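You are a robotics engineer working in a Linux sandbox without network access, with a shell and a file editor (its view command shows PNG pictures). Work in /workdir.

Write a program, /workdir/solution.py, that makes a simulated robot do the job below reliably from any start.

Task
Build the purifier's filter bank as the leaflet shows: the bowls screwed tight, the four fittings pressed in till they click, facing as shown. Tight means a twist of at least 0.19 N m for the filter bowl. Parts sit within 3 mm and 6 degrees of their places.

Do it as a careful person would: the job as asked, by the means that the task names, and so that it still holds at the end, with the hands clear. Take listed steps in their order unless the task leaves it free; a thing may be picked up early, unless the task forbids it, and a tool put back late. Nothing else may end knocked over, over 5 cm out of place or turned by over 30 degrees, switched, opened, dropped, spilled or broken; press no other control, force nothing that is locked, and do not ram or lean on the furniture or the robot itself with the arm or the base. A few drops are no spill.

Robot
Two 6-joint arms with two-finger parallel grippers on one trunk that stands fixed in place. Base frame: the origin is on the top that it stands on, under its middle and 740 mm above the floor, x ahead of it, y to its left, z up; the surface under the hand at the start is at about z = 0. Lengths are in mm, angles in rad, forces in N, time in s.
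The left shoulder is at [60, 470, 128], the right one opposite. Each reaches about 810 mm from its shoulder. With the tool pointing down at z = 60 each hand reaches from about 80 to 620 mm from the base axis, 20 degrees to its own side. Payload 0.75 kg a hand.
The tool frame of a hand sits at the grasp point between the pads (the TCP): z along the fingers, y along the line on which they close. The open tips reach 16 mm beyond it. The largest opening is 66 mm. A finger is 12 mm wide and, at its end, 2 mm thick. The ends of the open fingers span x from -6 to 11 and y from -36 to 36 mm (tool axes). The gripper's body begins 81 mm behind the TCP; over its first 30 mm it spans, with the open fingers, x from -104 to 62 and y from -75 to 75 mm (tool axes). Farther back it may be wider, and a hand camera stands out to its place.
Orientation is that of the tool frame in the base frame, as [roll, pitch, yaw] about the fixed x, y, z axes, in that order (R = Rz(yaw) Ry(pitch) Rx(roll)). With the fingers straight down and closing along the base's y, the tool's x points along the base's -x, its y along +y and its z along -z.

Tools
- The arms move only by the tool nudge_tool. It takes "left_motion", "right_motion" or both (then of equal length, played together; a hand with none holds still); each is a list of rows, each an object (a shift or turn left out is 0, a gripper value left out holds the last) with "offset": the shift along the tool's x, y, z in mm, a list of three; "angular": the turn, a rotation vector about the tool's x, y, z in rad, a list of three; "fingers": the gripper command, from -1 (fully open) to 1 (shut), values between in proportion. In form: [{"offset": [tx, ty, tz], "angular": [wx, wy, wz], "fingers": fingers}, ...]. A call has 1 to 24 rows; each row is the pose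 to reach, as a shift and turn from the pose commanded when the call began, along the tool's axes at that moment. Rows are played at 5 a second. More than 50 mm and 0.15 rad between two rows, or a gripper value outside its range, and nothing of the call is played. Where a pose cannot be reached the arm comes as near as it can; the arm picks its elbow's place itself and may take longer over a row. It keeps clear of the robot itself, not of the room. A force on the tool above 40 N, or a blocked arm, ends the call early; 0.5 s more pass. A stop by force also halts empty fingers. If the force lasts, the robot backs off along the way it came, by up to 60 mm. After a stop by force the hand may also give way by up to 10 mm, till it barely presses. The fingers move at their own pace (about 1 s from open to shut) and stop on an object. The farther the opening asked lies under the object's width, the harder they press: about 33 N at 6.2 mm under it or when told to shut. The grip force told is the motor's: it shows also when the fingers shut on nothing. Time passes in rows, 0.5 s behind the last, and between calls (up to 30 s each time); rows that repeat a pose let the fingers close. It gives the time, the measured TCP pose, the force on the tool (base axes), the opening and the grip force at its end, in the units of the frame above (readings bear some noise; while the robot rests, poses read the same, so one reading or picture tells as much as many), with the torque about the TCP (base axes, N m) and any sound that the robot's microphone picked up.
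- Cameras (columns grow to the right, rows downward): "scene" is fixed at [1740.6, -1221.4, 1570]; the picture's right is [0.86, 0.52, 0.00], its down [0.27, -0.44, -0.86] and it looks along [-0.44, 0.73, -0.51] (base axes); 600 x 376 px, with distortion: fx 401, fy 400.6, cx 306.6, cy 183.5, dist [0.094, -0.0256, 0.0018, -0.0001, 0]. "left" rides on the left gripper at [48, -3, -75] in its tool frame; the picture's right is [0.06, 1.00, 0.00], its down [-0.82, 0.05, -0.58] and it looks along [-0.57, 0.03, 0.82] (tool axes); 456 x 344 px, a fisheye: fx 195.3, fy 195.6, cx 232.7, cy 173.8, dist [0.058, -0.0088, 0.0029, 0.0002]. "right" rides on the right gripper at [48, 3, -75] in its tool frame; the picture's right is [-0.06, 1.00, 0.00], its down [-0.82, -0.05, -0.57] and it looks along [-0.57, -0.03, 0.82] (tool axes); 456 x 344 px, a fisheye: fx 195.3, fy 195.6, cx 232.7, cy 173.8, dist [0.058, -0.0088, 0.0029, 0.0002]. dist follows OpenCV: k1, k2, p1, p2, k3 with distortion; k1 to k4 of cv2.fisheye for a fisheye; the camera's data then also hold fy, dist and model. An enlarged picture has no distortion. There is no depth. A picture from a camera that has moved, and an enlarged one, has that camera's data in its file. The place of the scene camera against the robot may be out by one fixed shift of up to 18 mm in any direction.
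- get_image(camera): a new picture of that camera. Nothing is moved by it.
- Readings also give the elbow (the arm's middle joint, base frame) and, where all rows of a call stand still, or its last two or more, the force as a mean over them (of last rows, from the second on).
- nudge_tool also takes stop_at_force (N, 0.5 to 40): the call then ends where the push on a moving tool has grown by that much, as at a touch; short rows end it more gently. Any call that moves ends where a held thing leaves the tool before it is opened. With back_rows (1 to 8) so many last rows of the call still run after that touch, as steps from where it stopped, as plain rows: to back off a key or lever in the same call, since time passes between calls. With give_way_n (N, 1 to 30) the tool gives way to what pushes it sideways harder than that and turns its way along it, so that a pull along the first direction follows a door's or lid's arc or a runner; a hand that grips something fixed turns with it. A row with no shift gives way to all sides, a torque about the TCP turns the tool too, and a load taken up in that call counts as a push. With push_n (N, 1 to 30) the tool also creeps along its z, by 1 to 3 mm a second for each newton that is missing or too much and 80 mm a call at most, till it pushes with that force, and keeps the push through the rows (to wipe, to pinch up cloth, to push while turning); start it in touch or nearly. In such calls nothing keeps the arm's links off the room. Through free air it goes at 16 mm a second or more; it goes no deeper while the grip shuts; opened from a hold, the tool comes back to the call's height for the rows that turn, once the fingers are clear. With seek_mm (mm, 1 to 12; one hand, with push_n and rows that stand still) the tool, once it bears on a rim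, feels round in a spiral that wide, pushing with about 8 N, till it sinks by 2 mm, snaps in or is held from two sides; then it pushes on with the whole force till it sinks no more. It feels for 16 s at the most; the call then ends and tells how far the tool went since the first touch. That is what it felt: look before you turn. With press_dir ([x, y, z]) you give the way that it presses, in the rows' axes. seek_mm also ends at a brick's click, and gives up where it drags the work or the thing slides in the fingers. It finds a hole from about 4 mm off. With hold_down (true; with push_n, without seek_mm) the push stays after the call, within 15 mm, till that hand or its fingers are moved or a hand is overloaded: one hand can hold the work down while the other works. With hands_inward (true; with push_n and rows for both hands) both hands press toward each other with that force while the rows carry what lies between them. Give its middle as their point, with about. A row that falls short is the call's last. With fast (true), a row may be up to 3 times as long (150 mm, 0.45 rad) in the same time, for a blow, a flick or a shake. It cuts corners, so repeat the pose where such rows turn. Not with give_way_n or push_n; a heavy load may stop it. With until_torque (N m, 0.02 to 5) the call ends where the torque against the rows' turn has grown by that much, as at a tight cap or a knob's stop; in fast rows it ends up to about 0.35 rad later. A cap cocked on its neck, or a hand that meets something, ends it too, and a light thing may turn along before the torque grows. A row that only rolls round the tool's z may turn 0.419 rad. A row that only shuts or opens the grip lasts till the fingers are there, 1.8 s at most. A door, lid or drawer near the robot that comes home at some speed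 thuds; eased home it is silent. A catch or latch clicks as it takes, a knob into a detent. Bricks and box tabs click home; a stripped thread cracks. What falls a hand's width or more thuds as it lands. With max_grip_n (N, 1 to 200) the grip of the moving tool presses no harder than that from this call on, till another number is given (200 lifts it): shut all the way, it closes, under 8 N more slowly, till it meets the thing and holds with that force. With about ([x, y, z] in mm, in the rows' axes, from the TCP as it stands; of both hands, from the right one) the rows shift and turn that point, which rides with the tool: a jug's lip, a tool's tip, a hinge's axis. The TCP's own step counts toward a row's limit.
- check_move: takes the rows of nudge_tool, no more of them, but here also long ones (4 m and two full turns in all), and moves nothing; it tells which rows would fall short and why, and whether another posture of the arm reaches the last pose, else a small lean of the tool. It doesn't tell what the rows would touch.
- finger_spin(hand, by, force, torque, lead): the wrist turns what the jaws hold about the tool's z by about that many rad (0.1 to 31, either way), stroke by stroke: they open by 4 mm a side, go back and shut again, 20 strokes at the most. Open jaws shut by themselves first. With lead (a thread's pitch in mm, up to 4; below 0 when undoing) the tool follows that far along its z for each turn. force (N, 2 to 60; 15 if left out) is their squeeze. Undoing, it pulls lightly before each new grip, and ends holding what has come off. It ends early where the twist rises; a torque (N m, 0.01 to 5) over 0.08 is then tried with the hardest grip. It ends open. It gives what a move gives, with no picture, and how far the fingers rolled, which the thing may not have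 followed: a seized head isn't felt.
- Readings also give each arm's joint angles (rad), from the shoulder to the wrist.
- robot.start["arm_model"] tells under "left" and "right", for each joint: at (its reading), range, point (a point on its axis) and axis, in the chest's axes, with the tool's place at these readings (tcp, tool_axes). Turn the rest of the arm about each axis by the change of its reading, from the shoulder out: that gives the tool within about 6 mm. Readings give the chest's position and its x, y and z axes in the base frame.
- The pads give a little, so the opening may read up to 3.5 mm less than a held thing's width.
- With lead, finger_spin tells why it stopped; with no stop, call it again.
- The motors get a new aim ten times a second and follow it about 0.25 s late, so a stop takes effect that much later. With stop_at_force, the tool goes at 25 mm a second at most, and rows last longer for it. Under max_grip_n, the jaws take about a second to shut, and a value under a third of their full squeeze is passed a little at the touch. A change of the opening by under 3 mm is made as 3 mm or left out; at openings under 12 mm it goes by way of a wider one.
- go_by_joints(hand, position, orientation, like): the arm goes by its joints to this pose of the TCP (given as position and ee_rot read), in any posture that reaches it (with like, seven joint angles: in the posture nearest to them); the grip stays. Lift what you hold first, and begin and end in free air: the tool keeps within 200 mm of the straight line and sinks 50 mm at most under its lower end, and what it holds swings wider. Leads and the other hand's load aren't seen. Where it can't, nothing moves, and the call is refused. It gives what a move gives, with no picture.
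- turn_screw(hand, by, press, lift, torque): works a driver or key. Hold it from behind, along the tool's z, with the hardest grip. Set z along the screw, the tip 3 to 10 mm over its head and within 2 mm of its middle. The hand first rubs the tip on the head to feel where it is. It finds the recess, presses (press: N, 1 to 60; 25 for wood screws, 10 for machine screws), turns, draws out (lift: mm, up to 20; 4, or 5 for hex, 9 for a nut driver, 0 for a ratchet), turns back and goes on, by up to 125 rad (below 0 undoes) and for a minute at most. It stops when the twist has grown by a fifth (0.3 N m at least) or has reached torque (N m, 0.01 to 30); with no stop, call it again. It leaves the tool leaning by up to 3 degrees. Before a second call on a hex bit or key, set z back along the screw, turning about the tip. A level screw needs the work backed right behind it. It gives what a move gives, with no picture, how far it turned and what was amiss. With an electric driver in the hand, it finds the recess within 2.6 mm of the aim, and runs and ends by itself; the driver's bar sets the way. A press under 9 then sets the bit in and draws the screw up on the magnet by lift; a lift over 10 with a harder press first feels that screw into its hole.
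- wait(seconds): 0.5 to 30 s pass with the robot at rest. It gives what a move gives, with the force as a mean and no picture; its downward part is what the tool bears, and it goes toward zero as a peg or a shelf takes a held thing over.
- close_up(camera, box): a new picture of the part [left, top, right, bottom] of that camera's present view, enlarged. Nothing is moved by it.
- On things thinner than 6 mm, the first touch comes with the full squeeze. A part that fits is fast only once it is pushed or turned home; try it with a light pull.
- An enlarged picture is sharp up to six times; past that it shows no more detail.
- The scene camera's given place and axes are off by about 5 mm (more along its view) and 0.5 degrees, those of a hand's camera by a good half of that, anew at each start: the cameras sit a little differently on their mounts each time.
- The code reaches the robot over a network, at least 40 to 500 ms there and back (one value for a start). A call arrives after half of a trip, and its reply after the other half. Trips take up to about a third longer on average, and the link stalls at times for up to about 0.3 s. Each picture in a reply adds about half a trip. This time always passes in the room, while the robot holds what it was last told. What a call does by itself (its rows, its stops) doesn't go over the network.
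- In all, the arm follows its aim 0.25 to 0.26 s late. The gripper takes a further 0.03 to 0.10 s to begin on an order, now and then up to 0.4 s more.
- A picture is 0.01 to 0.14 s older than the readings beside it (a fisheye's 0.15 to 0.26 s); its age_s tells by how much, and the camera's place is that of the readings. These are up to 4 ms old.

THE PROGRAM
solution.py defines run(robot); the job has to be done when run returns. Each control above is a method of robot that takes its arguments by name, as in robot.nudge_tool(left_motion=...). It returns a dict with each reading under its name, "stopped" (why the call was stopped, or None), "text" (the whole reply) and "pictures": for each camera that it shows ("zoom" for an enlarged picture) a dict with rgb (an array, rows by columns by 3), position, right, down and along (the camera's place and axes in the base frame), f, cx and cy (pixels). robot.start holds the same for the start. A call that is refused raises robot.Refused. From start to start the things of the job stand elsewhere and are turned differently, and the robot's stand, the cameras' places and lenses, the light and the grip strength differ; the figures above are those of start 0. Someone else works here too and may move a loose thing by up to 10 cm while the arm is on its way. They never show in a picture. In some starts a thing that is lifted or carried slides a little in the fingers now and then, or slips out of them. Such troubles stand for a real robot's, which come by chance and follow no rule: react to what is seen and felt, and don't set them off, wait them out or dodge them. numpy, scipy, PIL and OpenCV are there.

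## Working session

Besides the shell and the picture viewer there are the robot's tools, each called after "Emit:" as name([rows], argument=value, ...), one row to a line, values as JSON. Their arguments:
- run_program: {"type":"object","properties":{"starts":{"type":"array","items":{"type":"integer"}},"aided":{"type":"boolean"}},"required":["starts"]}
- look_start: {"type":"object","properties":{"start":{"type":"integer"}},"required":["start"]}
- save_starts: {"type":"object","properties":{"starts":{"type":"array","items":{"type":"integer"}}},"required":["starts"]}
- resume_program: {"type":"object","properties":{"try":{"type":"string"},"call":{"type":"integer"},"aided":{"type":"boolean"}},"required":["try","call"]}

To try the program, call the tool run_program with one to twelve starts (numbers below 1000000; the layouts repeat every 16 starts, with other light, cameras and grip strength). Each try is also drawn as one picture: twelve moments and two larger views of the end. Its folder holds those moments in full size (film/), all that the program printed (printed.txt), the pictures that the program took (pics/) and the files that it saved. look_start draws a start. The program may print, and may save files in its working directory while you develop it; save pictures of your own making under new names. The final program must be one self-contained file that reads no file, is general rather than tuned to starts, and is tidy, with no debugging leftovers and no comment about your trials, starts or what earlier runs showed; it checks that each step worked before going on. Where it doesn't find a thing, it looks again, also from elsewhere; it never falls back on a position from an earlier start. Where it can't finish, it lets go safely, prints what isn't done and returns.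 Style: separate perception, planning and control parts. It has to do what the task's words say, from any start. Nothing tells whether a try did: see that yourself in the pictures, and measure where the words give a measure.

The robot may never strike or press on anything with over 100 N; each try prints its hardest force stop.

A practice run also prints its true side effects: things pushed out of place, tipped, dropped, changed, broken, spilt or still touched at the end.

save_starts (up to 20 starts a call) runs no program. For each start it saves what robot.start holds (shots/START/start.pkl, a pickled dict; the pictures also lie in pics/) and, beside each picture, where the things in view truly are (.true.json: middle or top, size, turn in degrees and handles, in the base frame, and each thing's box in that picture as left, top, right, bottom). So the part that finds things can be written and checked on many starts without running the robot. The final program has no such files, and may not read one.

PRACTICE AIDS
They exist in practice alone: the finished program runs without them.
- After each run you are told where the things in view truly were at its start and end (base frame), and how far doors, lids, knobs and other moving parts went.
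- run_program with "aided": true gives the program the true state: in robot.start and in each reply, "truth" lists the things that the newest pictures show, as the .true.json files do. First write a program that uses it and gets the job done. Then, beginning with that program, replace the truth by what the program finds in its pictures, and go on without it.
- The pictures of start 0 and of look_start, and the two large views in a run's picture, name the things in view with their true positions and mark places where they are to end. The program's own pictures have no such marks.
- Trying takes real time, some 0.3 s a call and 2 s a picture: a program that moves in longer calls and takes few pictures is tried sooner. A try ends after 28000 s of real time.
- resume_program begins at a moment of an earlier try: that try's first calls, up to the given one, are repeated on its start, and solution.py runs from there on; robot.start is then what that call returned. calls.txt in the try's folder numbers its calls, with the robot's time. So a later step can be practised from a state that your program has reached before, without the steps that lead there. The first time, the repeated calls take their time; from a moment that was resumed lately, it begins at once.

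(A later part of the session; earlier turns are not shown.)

```bash
cd /workdir; cat src/70_scout.py src/90_job.py
```

```text
# ======================================================================================
# Skills: getting about and looking
# ======================================================================================

# The views of the head from which an arm is calibrated: distance, heading, lean and roll.
CALIBRATION_VIEWS = [(230, 0.5, 0.15, 0.2), (190, 0.7, 0.55, 0.0), (190, 0.0, 0.75, 0.6),
                     (130, -0.3, 0.3, -0.3), (130, -0.1, 0.1, 0.9), (130, 0.6, 0.3, -0.6)]
SPARE_VIEWS = [(250, 0.0, 0.3, 0.0), (200, 0.4, 0.4, 0.5), (160, 0.2, 0.5, -0.4), (160, 0.3, 0.2, 0.4)]
HEAD_GUESS = upright((460, 0, 0))
HEAD_CORNERS = [(x, y, COLLAR_TOP) for x in (-55, 60) for y in (-135, 135)]
TRAY_PLACES = [(400, 260), (560, 260), (560, 450), (400, 470)]
SEARCH_PLACES = [(x, y, 0) for x in (330, 470, 610) for y in range(-600, 601, 200)]


class Scout:
    """Takes the hands to where they have to be, and looks through their cameras."""

    def __init__(self, world, arms):
        self.world, self.arms = world, arms
        self.planner, self.tracker = Planner(world, arms), Tracker(world)

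    # -- getting about -------------------------------------------------------------------

    def transfer(self, arm, goal, opening=None):
        arm.follow(self.planner.path(arm, goal, opening or 0), rest=2, opening=opening)
        if not arm.in_step:
            arm.travel(goal)

    def park(self, arm):
        if np.linalg.norm(arm.tool.p - parking(arm).p) > 40:
            self.transfer(arm, parking(arm))

    def go(self, arm, goal, opening=None):
        """Takes one hand to a pose, with the other one out of its way."""
        self.park(self.planner.other(arm))
        self.transfer(arm, goal, opening)

    # -- the first look round ------------------------------------------------------------

    def calibrate(self):
        """Finds the head, and from several views of it the errors of both arms."""
        sightings = []
        for arm in self.arms:
            arm.travel(Pose((350, arm.sign * 430, 300), tool_axes(0, 0.1)))
        for arm in self.arms:
            count = 0
            for way in CALIBRATION_VIEWS + SPARE_VIEWS:
                if count < len(CALIBRATION_VIEWS):
                    count += self.sight_head(arm, way, sightings, count)
            if count < 4:
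                raise Trouble(f"the {arm.side} hand does not find the filter head")
            arm.move(Pose((350, arm.sign * 330, 280), tool_axes(-arm.sign * 0.4, 0.2)))

    def sight_head(self, arm, way, sightings, count):
        head = self.world.head or HEAD_GUESS
        arm.move(viewpoint(arm, head.at(Z * COLLAR_TOP), *way), rest=2)
        view = arm.look(head.at(HEAD_CORNERS), 15 if count else 45)
        body, fit = uncertain(HEAD.shape, head, 4, 4, 4, 0.02, 0.02, 0.02), Fit()
        if count >= 2:
            fit = fit_body(view, body, (), (14, 10, 6, 4, 3))
        if not is_met(fit, 0.55):
            body, fit = find_head(view) or (body, fit)
        if not is_met(fit, 0.5):
            return False
        sightings.append(Sighting.of(arm.model, view.q, view, body, fit))
        guess = self.world.head or upright(body.pose.p * [1, 1, 0], body.pose.yaw)
        self.world.head = calibrate([other.model for other in self.arms], sightings, guess)[0]
        note('calib', arm.side, fit.count, round(fit.share, 2), self.world.head.p, round(self.world.head.yaw / DEG, 1))  #dev
        return True

    def survey(self):
        """Looks at the leaflet and over both trays."""
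        views = {}
        for arm in self.arms:
            tools = [Pose((420, arm.sign * 330, 300), tool_axes(-arm.sign * 1.9, 0.55))]
            tools += [viewpoint(arm, np.array([x, arm.sign * y, 0.0]), 290) for x, y in TRAY_PLACES]
            views[arm] = [self.wide_view(arm, tool) for tool in tools]
            arm.move(parking(arm), speed=Arm.FAST)
        self.tracker.find_leaflet([view for arm in self.arms for view in views[arm][:2]])
        for lean in (0.4, 0.7):
            if not self.world.leaflet:
                tools = [Pose((480, arm.sign * 280, 320), tool_axes(-arm.sign * 2.1, lean)) for arm in self.arms]
                self.tracker.find_leaflet([self.wide_view(arm, tool) for arm, tool in zip(self.arms, tools)])
        if not self.world.leaflet:
            raise Trouble("the leaflet is not found, so the arms cannot keep clear of it")
        for arm, kinds in zip(self.arms, TRAYS):
            parts = [part for part in self.world.parts if part.kind in kinds]
            area = np.sort([[260, arm.sign * 100], [700, arm.sign * 620]], axis=0)
            self.tracker.find_parts(views[arm], parts, area, True)
        self.tracker.note_trays()

    @staticmethod
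    def wide_view(arm, tool):
        arm.move(tool, speed=230, rest=2)
        return arm.look()

    # -- looking again -------------------------------------------------------------------

    def hunt(self, part):
        """Searches for a missing part, beginning where it is likely to be."""
        near = np.array([470, 330 if part.kind in TRAYS[0] else -400, 0]) if part.near is None else part.near
        places = sorted(SEARCH_PLACES, key=lambda place: np.linalg.norm((place - near)[:2]))
        for place in np.array([near * [1, 1, 0], *places], float):
            arm, views = self.arms[int(place[1] < 0)], []
            for heading, roll in ((-0.3, 0.0), (0.5, 0.5)):
                tool = viewpoint(arm, place, 270, heading, 0.2, roll)
                with suppress(Trouble):
                    self.go(arm, tool, FULL_OPENING)
                    views.append(arm.look())
            if views:
                self.tracker.find_parts(views, [part], [place[:2] - 130, place[:2] + 130], False)
            if part.pose:
                return
        raise Hopeless(f"the {part.kind.name} is not found")

    def see_head(self, arm, seat=(0, 0)):
        """The head's pose as an arm sees it round a seat."""
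        near = np.clip([(seat[0] + x, seat[1] + y, COLLAR_TOP) for x in (-85, 85) for y in (-95, 95)],
                       (-55, -140, 0), (65, 140, COLLAR_TOP))
        pose = self.tracker.follow_head(arm.look(self.world.head.at(near), 6), arm.load)
        pose = pose or self.tracker.follow_head(arm.look(), arm.load)
        if not pose:
            raise HeadLost("the filter head is not where it was")
        return pose

    def refind_head(self):
        """Looks for the head from above, first where it was and then all over."""
        for arm, way in product(self.arms, SPARE_VIEWS[:2]):
            with suppress(Trouble):
                self.go(arm, viewpoint(arm, self.world.head.at(Z * 90), *way))
                view = arm.look(self.world.head.at(HEAD_CORNERS), 45)
                if self.tracker.follow_head(view, arm.load):
                    return
                old, found = self.world.head, find_head(view)
                self.world.head = upright(found[0].pose.p * [1, 1, 0], found[0].pose.yaw) if found else old
                if found and self.tracker.follow_head(view, arm.load):
                    return
                self.world.head = old
        raise Hopeless("the filter head is not found")

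    def see_part(self, arm, part, height_spread=2.5):
        """Whether a part is where it is believed to be. The belief is refined if so."""
        head = self.see_head(arm, part.seat) if part.seat else None
        skin = self.world.pose_of(part).at(part.kind.shape.skin)
        view = arm.look(np.vstack([skin + Z * z * height_spread for z in (-2, 2)]), 14)
        if part.seat:
            return self.tracker.follow_seated(view, head, part, height_spread)
        return self.tracker.follow_loose(view, part)

    def confirm(self, arm, part):
        """Makes sure that a part is where it is believed to be, if need be from other sides."""
        if self.see_part(arm, part):
            return
        middle = self.world.pose_of(part).at(part.kind.middle)
        for heading in (0.0, 0.7, -0.5):
            with suppress(Trouble):
                self.go(arm, viewpoint(arm, middle, 110 + part.kind.height / 2, heading, 0.15))
            if self.see_part(arm, part, 20 if part.kind is SEAL and part.seat else 4):
                return
        if not part.seat:
            self.tracker.doubt(part)
        self.world.lose(part, middle)
        raise Trouble(f"the {part.kind.name} is not where it should be")

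    def check_load(self, arm):
        """Sees how the held part lies in the hand."""
        load = arm.load
        seen = self.tracker.follow_load(arm.look((arm.tool @ load.hold).at(load.part.kind.shape.skin), 12), load)
        if not seen and (load.part.kind is SEAL or not arm.grips(load.width)):
            arm.load = None
            self.world.lose(load.part, arm.tool.p)
            raise Trouble(f"the {load.part.kind.name} has slipped out")
# ======================================================================================
# The job
# ======================================================================================

# Once the bowls are on, the hand that reaches these fittings on their tray no longer reaches
# their ports. So they wait loosely in their ports till it is their turn to be pressed in.
SET_READY = [(INLET, PORTS[0]), (GAUGE, PORTS[1])]
ATTEMPTS = 9


class Job:
    """Works through the leaflet's steps, and takes up again what goes wrong."""

    def __init__(self, robot):
        link = Link(robot)
        self.world, self.arms = World(), [Arm(link, "left"), Arm(link, "right")]
        self.scout = Scout(self.world, self.arms)
        self.fitter, self.planner = Fitter(self.scout), self.scout.planner
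        self.home = self.working_place = None

    def build(self):
        self.scout.calibrate()
        self.scout.survey()
        self.home = self.world.head
        self.persist("finding the parts", self.find_parts)
        self.working_place = self.planner.working_place()
        self.work_through()

    def work_through(self):
        for final, steps in ((False, SET_READY), (True, STEPS)):
            for kind, seat in steps:
                note('=== STEP', kind.name, seat[1], final)  #dev
                self.keep_head_at(self.working_place, 22, 7 * DEG)
                self.persist(f"fitting the {kind.name}", self.advance, kind, seat, final)

    def persist(self, what, action, *arguments, attempts=ATTEMPTS):
        """Repeats an action till it tells that there is no more to do."""
        for _ in range(attempts):
            try:
                if action(*arguments):
                    return
            except Trouble as trouble:
                print(f"While {what}: {trouble}.")
                self.recover(trouble)
        raise Hopeless(f"{what} does not work out")

    def recover(self, trouble):
        for arm in self.arms:
            with suppress(Trouble):
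                self.fitter.back_out(arm)
        if isinstance(trouble, HeadLost):
            self.scout.refind_head()

    def find_parts(self):
        held = [arm.load.part for arm in self.arms if arm.load]
        for part in self.world.parts:
            if not part.pose and part not in held:
                self.scout.hunt(part)
        return True

    def keep_head_at(self, goal, shift, yaw):
        """Slides the head toward or away from the robot, and turns it, if it is too far from a pose."""
        def slide():
            head = self.world.head
            if abs(head.p[0] - goal.p[0]) < shift and abs(wrap(head.yaw - goal.yaw)) < yaw:
                return True
            note('slide from', head.p, round(head.yaw / DEG, 1), 'to', goal.p, round(goal.yaw / DEG, 1))  #dev
            self.fitter.slide_head(upright((goal.p[0], head.p[1], 0), goal.yaw))
            return False

        with suppress(Hopeless):
            self.persist("sliding the head", slide, attempts=3)

    def advance(self, kind, seat, final):
        """Does the next thing that brings a part of some kind onto a seat."""
        there = self.world.part_on(seat, kind)
        if there and (there.done or not final and kind.faces_right(there.pose)):
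            return True
        self.find_parts()
        target = self.planner.stand_on(kind, seat, final)
        holder = next((arm for arm in self.arms if arm.load), None)
        if holder:
            self.fitter.deliver(holder, target)
        elif there and kind is BOWL and there.pose.p[2] < COLLAR_TOP - 2:
            self.fitter.tighten(there)
        else:
            parts = [there] if there else [part for part in self.world.parts if part.kind is kind and not part.done]
            move = min((self.planner.route(part, target) for part in parts), key=lambda move: move.cost)
            if not move.arm:
                raise Hopeless(f"there is no way to get the {kind.name} to its seat")
            note('MOVE', round(move.cost, 1), move.arm.side, move.pose.p.round(), '->', move.target.seat, 'hd/lean', [round(a / DEG) for t in [move.pose @ move.grasp.tool] for a in (bearing(t.axis), np.arccos(-t.axis[2]))])  #dev
            self.fitter.carry(move)
        return False

    def tidy_up(self):
        """Puts down what is still held, puts the head back where it stood, and takes the hands clear."""
        for arm in self.arms:
            if arm.load:
                with suppress(Trouble):
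                    self.fitter.lay_down(arm)
        if self.home:
            self.keep_head_at(self.home, 22, 12 * DEG)
        for arm in self.arms:
            with suppress(Trouble):
                self.scout.park(arm)

    def report(self):
        missing = [f"{kind.name} ({'port' if kind.clicks else 'socket'} {(PORTS if kind.clicks else SOCKETS).index(seat) + 1})"
                   for kind, seat in STEPS if not getattr(self.world.part_on(seat, kind), "done", False)]
        print("Not done: " + ", ".join(missing) + "." if missing else "The filter bank is built.")


def run(robot):
    job = Job(robot)
    try:
        job.build()
    except (Trouble, Hopeless) as trouble:
        print(f"Giving up: {trouble}.")
    job.tidy_up()
    job.report()
```

```bash
cd /workdir; cat src/24_things.py src/22_hand.py; cat dev/opt.py dev/recorder.py
```

```text
# --------------------------------------------------------------------------------------
# The head, the leaflet and the parts
# --------------------------------------------------------------------------------------

# The head's frame has its origin on the table, x toward the ports and y from IN to OUT.
SOCKETS = [(-17.0, y) for y in (-82.0, 0.0, 82.0)]
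PORTS = [(46.1, y) for y in (-123.0, -41.0, 41.0, 123.0)]
DECK, COLLAR_TOP, PEG_TOP, PORT_TOP, TUBE_TOP, CAP_TOP = 24.0, 40.0, 47.0, 38.2, 121.0, 126.0
WALL_X, WALL_TOP = -66.5, 47.0
TRAY_TOP, TRAY_RIM, HOLDER_FLOOR = 4.0, 13.0, 6.0
LOOSE = 31.0   # the height of the foot of a fitting or bowl that stands loosely on its seat


def head_shape():
    shape = Shape(spots=[(x, y, DECK) for x in (20, 55) for y in (-82, 0, 82)])
    shape.line((62.5, -135, DECK), (62.5, 135, DECK))
    shape.block((-66, 66), (-150, 150), (0, DECK)).block((WALL_X - 2, WALL_X + 2), (-150, 150), (0, WALL_TOP))
    for xy in SOCKETS:
        shape.rim(COLLAR_TOP, 32.8, xy).rim(COLLAR_TOP, 27.55, xy).pillar(DECK, COLLAR_TOP, 32.8, xy)
        shape.rim(PEG_TOP, 3.75, xy).wall(38, 44, 5.54, xy).solid(DECK, PEG_TOP - 1.5, 5.5, xy)
    for xy in PORTS:
        shape.rim(PORT_TOP, 4.87, xy).rim(PORT_TOP, 10.35, xy).solid(DECK, PORT_TOP, 10.35, xy)
    return shape


def leaflet_shape():
    """A board that leans back from its front edge, which is the frame's y axis, over a flat base."""
    board = np.array([[0, -210, 1], [0, 210, 1], [-133, 210, 269], [-133, -210, 269]], float)
    back = np.array([[-193, -210, 1], [-193, 210, 1]], float)
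    shape = Shape(blocks=[np.vstack([board, back])], spots=list(0.93 * board + 0.07 * board.mean(0)), spacing=14.0)
    for a, b in zip([*board, *back], [*np.roll(board, 1, axis=0), *board[:2]]):
        shape.line(a, b)
    return shape


def sleeve(height, radius, bore, chamfer):
    """A hollow cylinder whose bore is chamfered at both ends."""
    shape = Shape().wall(1, height - 1, radius).solid(chamfer + 0.3, height - chamfer - 0.3, radius - 0.1)
    return shape.rim(0.5, radius).rim(height - 0.5, radius).rim(chamfer, bore).rim(height - chamfer, bore)


def bowl_shape():
    shape = Shape().rim(0, 25.6).wall(1, 15, 25.6).rim(15, 29).rim(19, 29).wall(72, 107, 26.1)
    shape.grain = [point for z in (27, 40, 53, 66) for point in circle(Z * z, Z, 22, 7)]
    shape.spots = [point for z in (33, 70, 102) for point in circle(Z * z, Z, 20, 6)]
    return shape.rim(108, 26.1).rim(112, 22.2).solid(1, 107, 25.4).solid(15.3, 18.7, 28.8).pillar(0, 111, 26)


def stem():
    return Shape(spacing=3.0).drum((0, 0, 1), (0, 0, 12), 4.4)


def elbow_shape():
    """An elbow whose branch points along x."""
    shape = stem().drum((0, 0, 12.7), (0, 0, 36), 8.0).rim(38, 6.0).drum((21.4, 0, 29), (23.1, 0, 29), 6.05)
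    root, end = np.array([[4.0, 0, 29], [20.5, 0, 29]])
    shape.rims += [(end, X, 7.5), (end + 2.6 * X, X, 2.9)]
    shape.walls.append((root, end, 7.5))
    shape.solids.append((root, end - 0.3 * X, 7.4))
    return shape


def gauge_shape():
    """A gauge whose dial faces along x."""
    shape = stem().drum((-6.7, 0, 42), (8.3, 0, 42), 19.0).solid(12, 24, 6.4)
    shape.rims.append((np.array([-8.8, 0, 42]), X, 17.05))
    return shape


@dataclass(eq=False)
class Kind:
    """A kind of thing. A part's frame has its origin at the middle of its foot, z up."""

    name: str
    shape: Shape
    colour: str
    height: float = 0.0
    radius: float = 100.0
    grasps: list = ()
    entries: tuple = ()      # the heights at which its foot passes onto or into something
    home: float = 0.0        # the height of its foot in its seat
    pushes: tuple = ()       # the forces in N with which it is pressed home, in turn
    facing: float = None     # the yaw that it has in its seat, unless it is round
    clicks: bool = False
    reversible: bool = False

    @property
    def middle(self):
        return Z * self.height / 2

    def alike(self, pose):
        """The poses that cannot be told from this one."""
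        ends = [pose]
        if self.reversible and pose.axis[2] < 0.7:
            ends.append(pose @ Pose(2 * self.middle, turn(X * np.pi)))
        yaws = np.arange(-180, 180, 10) * DEG if self.facing is None else [0.0]
        return [end @ upright((0, 0, 0), yaw) for end in ends for yaw in yaws]

    def faces_right(self, pose, tolerance=25 * DEG):
        return self.facing is None or abs(wrap(pose.yaw - self.facing)) < tolerance

    def lying(self, level):
        """The poses in which it can lie along x on a level surface, its middle over the origin."""
        rolls = [0.0] if self.facing is None else [self.facing, self.facing + np.pi]
        return [Pose((-self.height / 2, 0, level + self.radius), turn(Y * np.pi / 2) @ turn(Z * roll))
                for roll in rolls if self.height > 2 * self.radius]


STEEP, SLANTED = (5, 15, 25, 33, 40), (5, 15, 25, 35, 45, 55)


def long_grasps(height, width, top, lying_pad):
    """Grasps near the top of a long part, and across its middle for when it lies."""
    return (grasps((0, 0, top), width, [0], SLANTED + (-25, -45), 4.0)
            + grasps((0, 0, 0.45 * height), width, [0], (-90, 90, -105, 105), lying_pad, cost=-3.0))


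def cartridge(name, colour):
    return Kind(f"{name} cartridge", sleeve(79, 19, 9.75, 1.55), colour, 79, 19, long_grasps(79, 38, 64, 2.0),
                (TUBE_TOP,), 34.0, (7,), reversible=True)


def fitting(name, shape, colour, height, radius, ways, facing):
    return Kind(name, shape, colour, height, radius, ways, (PORT_TOP,), 26.0, (10, 17, 24, 31), facing, clicks=True)


WALL_GRASPS = [grasp for y in (-138, -122, -108, 108, 122, 138)
               for skew in (0, -15, 15) for grasp in grasps((WALL_X, y, 40), 4, [skew - 90 * np.sign(y)],
                                                            (-25, -10, 5, 15, 25, 35), 8.0, cost=abs(skew) / 30)]
ELBOW_GRASPS = (grasps((1, 0, 29), 16, (0, 180), (-40, -25, -10) + SLANTED, 6.0, 16.5)
                + grasps((7.5, 0, 29), 31, (-90, 90), (-45, 15, 45), 9.0, 16.5, 2.0))
GAUGE_GRASPS = (grasps((0, 0, 45), 17, (-90, 90), (-40, -25, -10) + SLANTED, 6.0)
                + grasps((0, 0, 42), 38, (0, 180), (-45, -10) + SLANTED[:-1], 9.0, cost=0.3)
                + rim_grasps((0, 0, 42), 38, (90, 100, 110, 120), (15, 25, 35, 45, 50), 9.5, 0.6))
STOPPER_GRASPS = grasps((0, 0, 24), 18, [0], SLANTED + (40, 50, -15, -40, -45, -50), 8.0, 16.5)

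HEAD = Kind("filter head", head_shape(), "white", grasps=WALL_GRASPS)
LEAFLET = Kind("leaflet", leaflet_shape(), "white")
HOLDER, PEG = Shape().drum((0, 0, -2), (0, 0, 12.3), 9.0), Shape().solid(0, 22, 5.5)
TUBE = Kind("core tube", sleeve(96, 8.9, 5.85, 0.8), "grey", 96, 9, long_grasps(96, 18, 80, 9.0),
            (PEG_TOP,), 25.0, (7,), reversible=True)
SEAL = Kind("rubber seal", sleeve(9.3, 16, 9.6, 1.35), "red", 9.3, 16, grasps((0, 0, 6.5), 32, [0], STEEP, above=1.5),
            (TUBE_TOP,), 25.0, reversible=True)
SEDIMENT, CARBON, MINERAL = cartridge("sediment", "white"), cartridge("carbon", "black"), cartridge("mineral", "blue")
CAP = Kind("end cap", Shape().drum((0, 0, 0.3), (0, 0, 12.75), 17).rim(14, 15.8), "green", 14, 17,
           grasps((0, 0, 8.5), 34, [0], STEEP, above=2.2), (TUBE_TOP,), 112.0, (10, 20))
BOWL = Kind("filter bowl", bowl_shape(), "clear", 112, 26, long_grasps(112, 53, 96, 2.0), (CAP_TOP, COLLAR_TOP), 25.0)
INLET = fitting("blue inlet elbow", elbow_shape(), "blue", 38, 8, ELBOW_GRASPS, -np.pi / 2)
OUTLET = fitting("yellow outlet elbow", elbow_shape(), "yellow", 38, 8, ELBOW_GRASPS, np.pi / 2)
GAUGE = fitting("pressure gauge", gauge_shape(), "black", 61, 8.5, GAUGE_GRASPS, 0.0)
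STOPPER = fitting("red stopper", stem().drum((0, 0, 12), (0, 0, 28.7), 9.0).rim(30, 7.8), "red", 30, 9,
                  STOPPER_GRASPS, None)

TRAYS = [(TUBE, SEAL, INLET, OUTLET, GAUGE, STOPPER), (SEDIMENT, CARBON, MINERAL, CAP, BOWL)]   # left, right
# The leaflet's steps. Within a step the seat that is farthest from the parts' tray comes first.
STEPS = ([(TUBE, xy) for xy in SOCKETS] + [(SEAL, xy) for xy in SOCKETS]
         + list(zip((MINERAL, CARBON, SEDIMENT), SOCKETS[::-1]))
         + [(CAP, xy) for xy in SOCKETS[::-1]] + [(BOWL, xy) for xy in SOCKETS[::-1]]
         + [(INLET, PORTS[0]), (OUTLET, PORTS[3]), (GAUGE, PORTS[1]), (STOPPER, PORTS[2])])


@dataclass(eq=False)
class Part:
    """One part. Its pose is in the base frame while it is loose, in the head's while it is on
    a seat, and None while it is held or not found; then it is likely to be near some point. It is
    done once it was felt and seen to be home."""

    kind: Kind
    pose: Pose = None
    seat: tuple = None
    done: bool = False
    near: np.ndarray = None


@dataclass
class Load:
    """A held part, its pose in the tool's frame, and its width between the jaws."""

    part: Part
    hold: Pose
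    width: float


class World:
    """Where everything is believed to be."""

    def __init__(self):
        self.head, self.leaflet = None, None
        self.parts = [Part(kind) for kind, _ in STEPS]
        self.holders = []     # the pegs and holders on the trays
        self.clearings = []   # the middles of the trays

    def pose_of(self, part):
        return self.head @ part.pose if part.seat else part.pose

    def set(self, part, pose, seat=None):
        part.pose, part.seat = self.head.inverse() @ pose if seat else pose, seat

    @staticmethod
    def lose(part, near):
        part.pose, part.seat, part.done, part.near = None, None, False, near

    def part_on(self, seat, kind):
        return next((part for part in self.parts if part.seat == seat and part.kind is kind), None)

    def body_of(self, part):
        return Body(part.kind.shape, self.pose_of(part))

    def part_bodies(self, but=None):
        return [self.body_of(part) for part in self.parts if part.pose and part is not but] + self.holders

    def fixtures(self):
        return [Body(kind.shape, pose) for kind, pose in ((HEAD, self.head), (LEAFLET, self.leaflet)) if pose]

    def bodies(self, but=None):
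        return self.fixtures() + self.part_bodies(but)

    def with_head_at(self, pose):
        moved = copy(self)
        moved.head = pose
        return moved
# --------------------------------------------------------------------------------------
# The hand, in the tool's frame
# --------------------------------------------------------------------------------------

FULL_OPENING = 66.0
# Sections of a finger: z, least and greatest x, and its inner and outer face beyond the opening.
FINGER = np.array([[15.5, -2.5, 7.5, 0.0, 2.0], [0.0, -9.0, 12.0, 1.3, 9.5], [-35.0, -24.0, 21.0, 4.3, 25.0],
                   [-50.0, -29.0, 30.0, 5.6, 29.0], [-60.0, -24.0, 26.0, 6.5, 29.0], [-75.0, -19.0, 22.0, 6.5, 29.0]])
TIP_X, TIP_Z, TIP_HALF_WIDTH = 2.5, 15.5, 5.0
PAD = np.array([TIP_X, 0.0, 8.0])
# Boxes round the rail, its plate, the two cameras and the wrist: the spans of x, y and z.
HAND_BOXES = [((-18, 18), (-75, 75), (-102, -75)), ((-32, 30), (-45, 45), (-104, -94)),
              ((37, 61), (-11, 11), (-94, -73)), ((-112, -58), (-22, 22), (-140, -96)),
              ((-38, 28), (-30, 30), (-200, -104))]


def finger_section(z, opening, side, grown=0.0, count=2):
    low, high, inner, outer = (np.interp(-z, -FINGER[:, 0], column) for column in FINGER.T[1:])
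    return np.array([[x, side * (opening / 2 + y), z] for x in np.linspace(low - grown, high + grown, count)
                     for y in (inner - grown, outer + grown)])


def finger_pieces(opening, grown=0.0):
    return [np.vstack([finger_section(z + grown, opening, side, grown) for z in pair])
            for side in (-1, 1) for pair in zip(FINGER[:-1, 0], FINGER[1:, 0])]


def box_points(spans, step):
    """Points on the faces of a box."""
    axes = [np.linspace(low, high, int((high - low) / step) + 2) for low, high in spans]
    grid = np.array(list(product(*axes)))
    return grid[((grid == grid.min(0)) | (grid == grid.max(0))).any(1)]


@lru_cache(None)
def hand_shape(opening):
    shape = Shape(blocks=finger_pieces(opening))
    for spans in HAND_BOXES:
        shape.block(*spans)
    return shape


@lru_cache(None)
def hand_points(opening):
    """Points on the hand, each with the room that it needs round it."""
    fingers = np.vstack([finger_section(z, opening, side, count=3 if z > -15 else 4)
                         for z in (15.5, 8, 0, -10, -20, -35, -50, -62) for side in (-1, 1)])
    body = np.vstack([box_points(spans, 17 if spans[2][0] > -150 else 34) for spans in HAND_BOXES])
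    points = np.vstack([fingers, body])
    return points, np.interp(-points[:, 2], [-12, 0, 70], [0, 0.7, 4])


@dataclass(eq=False)
class Grasp:
    """The tool's pose in a thing's frame, the thing's width between the jaws, and how poor a
    choice it is."""

    tool: Pose
    width: float
    cost: float = 0.0


def grasps(point, width, headings, leans, pad=3.0, above=-99.0, cost=0.0):
    """Grasps with level jaws that hold a point of a thing at z = pad of the tool, or nearer to the
    tips where these have to stay above some height of the thing. Angles are in degrees."""
    found = []
    for heading, lean in product(headings, leans):
        R, depth = tool_axes(heading * DEG, lean * DEG), pad
        if abs(lean) < 80:
            free = point[2] - above - TIP_HALF_WIDTH * abs(np.sin(lean * DEG))
            depth = max(pad, TIP_Z - free / np.cos(lean * DEG))
        awkward = ((abs(lean) - 15) / 40) ** 2 + 0.7 * (lean < 0)
        found.append(Grasp(Pose(point - R @ [TIP_X, 0, depth], R), width, cost + awkward))
    return found


def rim_grasps(point, width, headings, leans, pad, cost):
    """Grasps across a cylinder that lies along x, for which the jaws need not be level."""
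    found = []
    for heading, lean, side in product(headings, leans, (1, -1)):
        fingers = tool_axes(heading * DEG, lean * DEG)[:, 2]
        jaws = side * unit(np.cross(X, fingers))
        R = np.array([np.cross(jaws, fingers), jaws, fingers]).T
        found.append(Grasp(Pose(point - R @ [TIP_X, 0, pad], R), width, cost + (lean / 60) ** 2))
    return found
OPT.update(STOP_AT='rubber seal',MAX_TIME=700)
import pickle, time, traceback, builtins
np.set_printoptions(suppress=True,linewidth=220,precision=1)
LOG=[]; OUT=open('out.txt','w'); ARMS=[]; VIEWS=[]; FITS=[]; T0=time.time(); NOW=[0.]
def say(*a):
    a=[str(x).replace("np.float64","").replace("array","") for x in a]
    builtins.print(f'[{len(LOG)} {NOW[0]:.0f}s]',*a,file=OUT,flush=True)
note=say
def print(*a):
    say('PRINT',*a)
    if not str(a[0]).startswith('While'): builtins.print(*a)
_call=Link.call
def _logged(self,name,**k):
    t=time.time(); r=_call(self,name,**k); NOW[0]=r.get('time',NOW[0])
    LOG.append((name,k,{a:b for a,b in r.items() if a not in('pictures','text')},{a.side:(a.commanded.p,a.commanded.R) for a in ARMS},time.time()-t))
    if r.get('stopped'): say('STOPPED',name,r['stopped'])
    extra=[l for l in r['text'].split('\n') if l and not l.startswith(('time','left_','right_','chest','left joints','right joints','taken','stops so far','head pan')) and 'times; it has' not in l]
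    if extra: say('TEXT',extra)
    return r
Link.call=_logged
_init=Arm.__init__
def _init2(self,*a,**k): _init(self,*a,**k); ARMS.append(self)
Arm.__init__=_init2
_look=Arm.look
def _look2(self,*a,**k):
    v=_look(self,*a,**k)
    VIEWS.append(dict(call=len(LOG),side=self.side,png=cv2.imencode('.png',v.rgb.astype(np.uint8))[1],f=v.f,cx=v.centre[0],cy=v.centre[1],p=v.pose.p,R=v.pose.R,q=v.q,tool=(v.tool.p,v.tool.R),opening=self.opening,truth=LOG[-1][2].get('truth')))
    v.index=len(VIEWS)-1
    return v
Arm.look=_look2
SHAPES={id(k.shape):k.name for k in (HEAD,LEAFLET,*LEAST_MATCH)}; SHAPES[id(HOLDER)]='HOLDER'; SHAPES[id(PEG)]='PEG'
_locate=locate
def locate(view,body,others=(),*a,**k):
    prior=body.pose; fit=_locate(view,body,others,*a,**k)
    FITS.append(dict(view=view.index,who=traceback.extract_stack(limit=2)[0].name,name=SHAPES.get(id(body.shape)),prior=(prior.p,prior.R),spread=body.spread,pose=(body.pose.p,body.pose.R),count=fit.count,share=fit.share,others=[(SHAPES.get(id(o.shape)),o.pose.p,o.pose.R) for o in others]))
    return fit
def dump():
    pickle.dump(dict(log=LOG,views=VIEWS,fits=FITS,errors={a.side:a.model.errors for a in ARMS},mounts={a.side:(a.model.nominal_mount.p,a.model.nominal_mount.R) for a in ARMS}),open('log.pkl','wb'))
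    say('real time',round(time.time()-T0),'cpu',round(time.process_time()),'pictures',len(VIEWS))
def tr(r,name): return [t for t in r['truth'] if t['name']==name]
# ---- states for resuming
OPT=dict(RESUME=None,STOP_AT=None,MAX_TIME=1e9,MAX_TROUBLES=1e9,PUT_BACK=True)
class Abort(BaseException): pass
JOB=[]
def _p(p): return None if p is None else (p.p,p.R)
def _u(p): return None if p is None else Pose(*p)
def save_state():
    j=JOB[0]; w=j.world; st=j.arms[0].link.robot.start
    pickle.dump(dict(start={k:v for k,v in st.items() if k!='truth'},head=_p(w.head),leaflet=_p(w.leaflet),parts=[(_p(p.pose),p.seat,p.done,p.near) for p in w.parts],
        holders=[(b.shape is PEG,_p(b.pose)) for b in w.holders],clearings=w.clearings,home=_p(j.home),working=_p(j.working_place),
        arms=[(a.model.errors,a.sag,_p(a.commanded),a.in_step) for a in j.arms]),open(f'state_{len(LOG)+OFFSET[0]}.pkl','wb'))
OFFSET=[0]
def note(*a):
    say(*a)
    if a[0]=='=== STEP':
        save_state()
        if OPT['STOP_AT'] and OPT['STOP_AT'] in ' '.join(map(str,a[1:])): raise Abort()
    if NOW[0]>OPT['MAX_TIME']: raise Abort()
_jinit=Job.__init__
def _jinit2(self,robot): _jinit(self,robot); JOB.append(self)
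Job.__init__=_jinit2
class Proxy:
    def __init__(self,robot,start): self._r,self.start=robot,start
    def __getattr__(self,n): return getattr(self._r,n)
def resumed(robot,path):
    s=pickle.load(open('/workdir/runs/'+path,'rb')); j=Job(Proxy(robot,s['start'])); w=j.world
    OFFSET[0]=int(path.split('_')[-1].split('.')[0])
    w.head,w.leaflet,w.clearings,j.home,j.working_place=_u(s['head']),_u(s['leaflet']),s['clearings'],_u(s['home']),_u(s['working'])
    for p,(pose,seat,done,near) in zip(w.parts,s['parts']): p.pose,p.seat,p.done,p.near=_u(pose),seat,done,near
    w.holders=[Body(PEG if peg else HOLDER,_u(p)) for peg,p in s['holders']]
    for a,(e,sag,c,step) in zip(j.arms,s['arms']): a.model.errors,a.sag,a.commanded,a.in_step=e,sag,_u(c),step
    j.arms[0].link.call('wait',seconds=0.5)
    return j
def recorded(f):
    def g(robot):
        try:
            if OPT['RESUME']:
                j=resumed(robot,OPT['RESUME'])
                if OPT.get('EXPERIMENT'): OPT['EXPERIMENT'](j)
                else:
                    try: j.work_through()
                    except (Trouble,Hopeless) as t: print(f'Giving up: {t}.')
                    j.tidy_up(); j.report()
            else: f(robot)
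        except Abort: say('ABORTED')
        except Exception: say(traceback.format_exc()); builtins.print('EXCEPTION')
        dump()
    return g
```

```bash
cd /workdir; cat src/45_tracking.py; cat dev/fake.py; cat dev/ed.py dev/lg.sh dev/sm.sh
```

```text
# --------------------------------------------------------------------------------------
# Keeping the world up to date
# --------------------------------------------------------------------------------------

# The match from which on a search believes in a thing, in the order in which they are searched for.
LEAST_MATCH = {SEAL: 0.45, OUTLET: 0.14, INLET: 0.12, STOPPER: 0.3, CAP: 0.35, MINERAL: 0.38, CARBON: 0.38,
               TUBE: 0.38, GAUGE: 0.28, SEDIMENT: 0.4, BOWL: 0.2}
LEAFLET_AREA = [[200, -220], [440, 220]]


def rests(kind, as_laid_out):
    """The ways in which a kind of part may rest: as on its tray, or in any way."""
    yaws = [0] if kind.facing is None else kind.facing / DEG + np.arange(-20, 21 if as_laid_out else 340, 20)
    found = [Rest(Pose(Z * (HOLDER_FLOOR if kind.clicks else TRAY_TOP)), np.array(yaws) * DEG)]
    if kind is BOWL or not as_laid_out:
        yaws = np.arange(0, 180 if kind.reversible else 360, 9 if kind.height > 70 else 20) * DEG
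        found += [Rest(pose, yaws, 5.0 if kind.height > 70 else 3.5) for pose in kind.lying(TRAY_TOP / 2)]
    return found


def is_met(fit, share, count=20):
    return fit.count >= count and fit.share >= share


def shown(view, kind, pose):
    """How well a view bears out, by colour and edges, that a kind of thing has a pose."""
    return float(match([Clues(view)], kind, pose, np.zeros((1, 3)), 0.6)[0])


def is_seen(view, kind, body, fit):
    return is_met(fit, 0.3 if kind is BOWL else 0.4, 12) and shown(view, kind, body.pose) > (0.08 if kind is BOWL else 0.18)


class Tracker:
    """Brings the world up to date from views."""

    def __init__(self, world):
        self.world = world
        self.doubted = []    # the places at which a close look did not find a part
        self.phantoms = []   # those at which that happened twice

    def doubt(self, part):
        body = self.world.body_of(part)
        if any(np.linalg.norm(body.pose.p - point) < 10 for point in self.doubted):
            self.phantoms.append(body)
        self.doubted.append(body.pose.p)

    def find_leaflet(self, views):
        clues = [Clues(view, self.world.bodies()) for view in views]
        found = search(clues, LEAFLET, [Rest(Pose(), np.arange(-30, 31, 4) * DEG, 9.0)], LEAFLET_AREA, least=0.3)
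        note('leaflet', [(round(s, 2), p.p, round(p.yaw / DEG)) for s, p in found])  #dev
        self.world.leaflet = found[0][1] if found else None

    def find_parts(self, views, parts, area, as_laid_out):
        """Searches an area for missing parts."""
        clues = [Clues(view, self.world.bodies() + self.phantoms) for view in views]
        for kind, least in LEAST_MATCH.items():
            wanted = [part for part in parts if part.kind is kind]
            found = search(clues, kind, rests(kind, as_laid_out), area, len(wanted), least) if wanted else []
            if wanted: note('found', kind.name, len(wanted), [(round(s, 2), p.p.round(), round(p.axis[2], 1)) for s, p in found])  #dev
            for part, (_, pose) in zip(wanted, found):
                self.world.set(part, pose)

    def note_trays(self):
        """Takes the trays' pegs, holders and middles from the parts as they are laid out."""
        world = self.world
        standing = [part for part in world.parts if part.pose and part.pose.axis[2] > 0.7]
        world.holders = [Body(HOLDER if part.kind.clicks else PEG, part.pose) for part in standing
                         if part.kind.clicks or part.kind is TUBE]
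        rows = [[part.pose.p for part in standing if part.kind in kinds] for kinds in ((SEAL,), (SEDIMENT, CARBON, MINERAL))]
        world.clearings = [np.median(row, axis=0) for row in rows if row]

    def follow_head(self, view, load=None):
        """The head's pose as a view has it, which takes in the errors that the arm has there, or None."""
        world = self.world
        others = world.part_bodies() + ([Body(load.part.kind.shape, view.tool @ load.hold)] if load else [])
        for shift, yaw in ((3, 0.015), (12, 0.08)):
            body = uncertain(HEAD.shape, world.head, shift, shift, 1, 0.004, 0.004, yaw)
            fit = locate(view, body, others)
            note('head', view.index, fit.count, round(fit.share, 2), world.head.twist_to(body.pose) * [1, 1, 1, 57, 57, 57])  #dev
            if is_met(fit, 0.42, 40):
                world.head = upright(body.pose.p * [1, 1, 0], body.pose.yaw)
                return body.pose
        return None

    def follow_loose(self, view, part):
        """Whether a part that rests on a tray or the table is still about where it was."""
        kind, lies = part.kind, part.pose.axis[2] < 0.7
        tilt, yaw = (0.02, 0.1) if lies else (0.01, 0.0 if kind.facing is None else 0.15)
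        body = uncertain(kind.shape, part.pose, 4, 4, 1.5, tilt, tilt, yaw, frame=Pose(part.pose.at(kind.middle)))
        fit = locate(view, body, self.world.bodies(part))
        note('loose', kind.name, view.index, fit.count, round(fit.share, 2), part.pose.twist_to(body.pose) * [1, 1, 1, 57, 57, 57], 'match', round(shown(view, kind, body.pose), 2))  #dev
        if not is_seen(view, kind, body, fit):
            return False
        self.world.set(part, body.pose if lies else upright(body.pose.p, body.pose.yaw))
        return True

    def follow_seated(self, view, head, part, height_spread):
        """Whether a part is on its seat of the head as this arm sees that."""
        kind, prior = part.kind, head @ upright((*part.seat, part.pose.p[2]), part.pose.yaw)
        body = uncertain(kind.shape, prior, 0.6, 0.6, height_spread, 0.015, 0.015, 0.0 if kind.facing is None else 0.12)
        others = [other for other in self.world.with_head_at(head).bodies(part) if kind is not BOWL or other.shape is HEAD.shape]
        fit = locate(view, body, others)
        note('seated', kind.name, view.index, fit.count, round(fit.share, 2), (head.inverse() @ body.pose).p - [*part.seat, 0], body.pose.axis[:2] * 57, 'yaw', round((head.inverse() @ body.pose).yaw / DEG, 1), 'match', round(shown(view, kind, body.pose), 2))  #dev
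        if not is_seen(view, kind, body, fit):
            return False
        part.pose = head.inverse() @ body.pose
        return True

    def follow_load(self, view, load):
        """Whether a held part is in the hand, and how it lies there."""
        kind = load.part.kind
        for scale in (1, 3):
            body = uncertain(kind.shape, view.tool @ load.hold, 2.5 * scale, 0.6, 2.5 * scale, 0.02, 0.06 * scale, 0.02,
                             frame=view.tool @ Pose(Z * 5))
            fit = locate(view, body)
            hold = view.tool.inverse() @ body.pose
            note('load', kind.name, view.index, fit.count, round(fit.share, 2), load.hold.twist_to(hold) * [1, 1, 1, 57, 57, 57], 'match', round(shown(view, kind, body.pose), 2))  #dev
            if is_seen(view, kind, body, fit) and kind.shape.contains(hold.local(PAD), 8):
                load.hold = hold
                return True
        return False


"""runs the whole job against a kinematic fake: fake.py start.."""
import sys,time,pickle,types,os
sys.path[:0]=['/workdir','/workdir/dev']
import lib
from lib import *
from tools import load
np.set_printoptions(suppress=True,linewidth=200,precision=1)
class Fake:
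    class Refused(Exception): pass
    def __init__(s,k):
        s.start=load(k); s.r=dict(s.start); s.t=0; s.calls=0; s.pics=0; s.least={}
        s.kin={d:Kinematics(np.add(s.start['chest position'],s.start['arm_model'][d]['point'][1])) for d in ('left','right')}
        s.cmd={d:Pose(s.r[d+'_position'],Rotation.from_euler('xyz',s.r[d+'_ee_rot']).as_matrix()) for d in s.kin}
        s.q={d:s.kin[d].inverse(s.cmd[d]) for d in s.kin}
    def to(s,d,pose):
        s.cmd[d]=pose; aim=s.kin[d].inverse(pose)+Arm.SAG
        assert s.kin[d].stretch(pose)<604,('reach',s.kin[d].stretch(pose))
        s.q[d]=np.clip(s.q[d],aim-Arm.BAND,aim+Arm.BAND); p=s.kin[d].forward(s.q[d])
        s.r[d+'_position']=p.p; s.r[d+'_ee_rot']=Rotation.from_matrix(p.R).as_euler('xyz')
    def reply(s,dt): s.t+=dt; s.calls+=1; s.r.update(stopped=None,time=s.t); return dict(s.r)
    def go_by_joints(s,hand,position,orientation): s.to(hand,Pose(position,Rotation.from_euler('xyz',orientation).as_matrix())); return s.reply(2)
    def nudge_tool(s,**k):
        for d in s.kin:
            base=s.cmd[d]; last=base
            for row in k.get(d+'_motion',[]):
                p=base@Pose(row['offset'],turn(row['angular'])); tw=last.twist_to(p); last=p
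                assert np.linalg.norm(tw[:3])<50 and np.linalg.norm(tw[3:])<.15
                s.to(d,p); n=len(k[d+'_motion'])
                if 'fingers' in row: s.r[d+'_grip_width']=33*(1-row['fingers']) or s.width-1.3
        return s.reply(.8+.2*n)
def main(k):
    robot=Fake(k); job=Job(robot); w=job.world; d=pickle.load(open(f'/workdir/dev/world{k}.pkl','rb')); sc=job.scout
    def calib():
        w.head=Pose(*d['head'])
        for a in job.arms: a.travel(parking(a))
    def survey():
        w.leaflet=Pose(*d['leaflet'])
        for n,p,R in d['parts']: next(x for x in w.parts if x.kind.name==n and x.pose is None).pose=Pose(p,R)
        sc.tracker.note_trays()
    def pic(r):
        def f(*a,**k): robot.pics+=1; robot.t+=.5; return r(*a)
        return f
    sc.calibrate=calib; sc.survey=survey; sc.see_head=pic(lambda *a:w.head); sc.see_part=pic(lambda *a:True); sc.check_load=pic(lambda *a:None)
    take=job.fitter.take; tighten=job.fitter.tighten; count=[0]
    def take2(m,s): robot.width=m.grasp.width; take(m,s)
    def tighten2(p): robot.width=53; count[0]=0; tighten(p); p.done=True
    job.fitter.take=take2; job.fitter.tighten=tighten2
    def twist(self): count[0]+=1; return .5 if count[0]>46 else .1
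    Arm.twist=property(twist)
    def press(self,*a): self.link.sounds='snap'
    Arm.press=press
    path=job.planner.path
    def path2(arm,goal,op):
        qs=path(arm,goal,op); room=job.planner.room_with_other_arm(arm)
        c=[room.clearance(arm,arm.model.tool(q),max(op,arm.opening),load=arm.load) for q in qs]
        if min(c)<min(c[0],c[-1],12)-1.5 or min(c)<3 or len(qs)>45: print('   path',arm.side,len(qs),'clear',round(min(c),1),round(c[0],1),round(c[-1],1),last[0])
        return qs
    job.planner.path=path2; last=[None]
    def note(*a):
        if a[0].startswith('==='): last[0]=a[1:3]
        if VERB and a[0].startswith(('MOVE','slide','===','stroke')) or a[0]=='MOVE' and a[1]>5 or a[0].startswith('slide'): print(last[0],*a)
    lib.note=note; t=time.time()
    try: job.build()
    except (Trouble,Hopeless) as e: print('GIVE UP',last[0],e)
    job.tidy_up(); job.report(); print(k,'sim',round(robot.t),'calls',robot.calls,'pics',robot.pics,'cpu',round(time.time()-t),flush=True)
for k in sys.argv[1:]:
    VERB=k.endswith('v'); main(int(k.strip('v')))
def sub(path,old,new,count=1):
    path='/workdir/src/'+path
    s=open(path).read(); assert old in s,(path,old); open(path,'w').write(s.replace(old,new,count))
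def between(path,a,b,new):
    path='/workdir/src/'+path
    s=open(path).read(); i=s.index(a); j=s.index(b,i) if b else len(s); open(path,'w').write(s[:i]+new+s[j:])
#!/bin/bash
# lg.sh run first last [exclude-regex] : compact log between call numbers
awk -v a=$2 -v b=$3 '{n=substr($1,2)+0; if($1!~/^\[/ || (n>=a&&n<=b))print}' /workdir/runs/$1/out.txt | grep -v "head pan\|TEXT \['stop\|${4:-hover\|calib\|\] head }" | sed 's/  */ /g; s/\[ /[/g; s/ \]/]/g' | cut -c1-170
#!/bin/bash
# sm.sh runnumber : troubles per start
for d in $(ls -d /workdir/runs/$1_start* | sort -V); do echo "-- $(basename $d): $(grep -c 'TRY' $d/out.txt) tries, $(grep 'TRY' $d/out.txt | grep -vc ' 0 \[') retries, last $(grep STEP $d/out.txt | tail -1 | sed 's/=== STEP//')"; grep -h "PRINT\|leant\|Traceback\|Error\|heard" $d/out.txt | grep -v "heard: snap" | sed 's/PRINT //; s/While fitting the//; s/; the commanded pose is now the measured one//' | cut -c1-140 | head -${2:-8}; done
```

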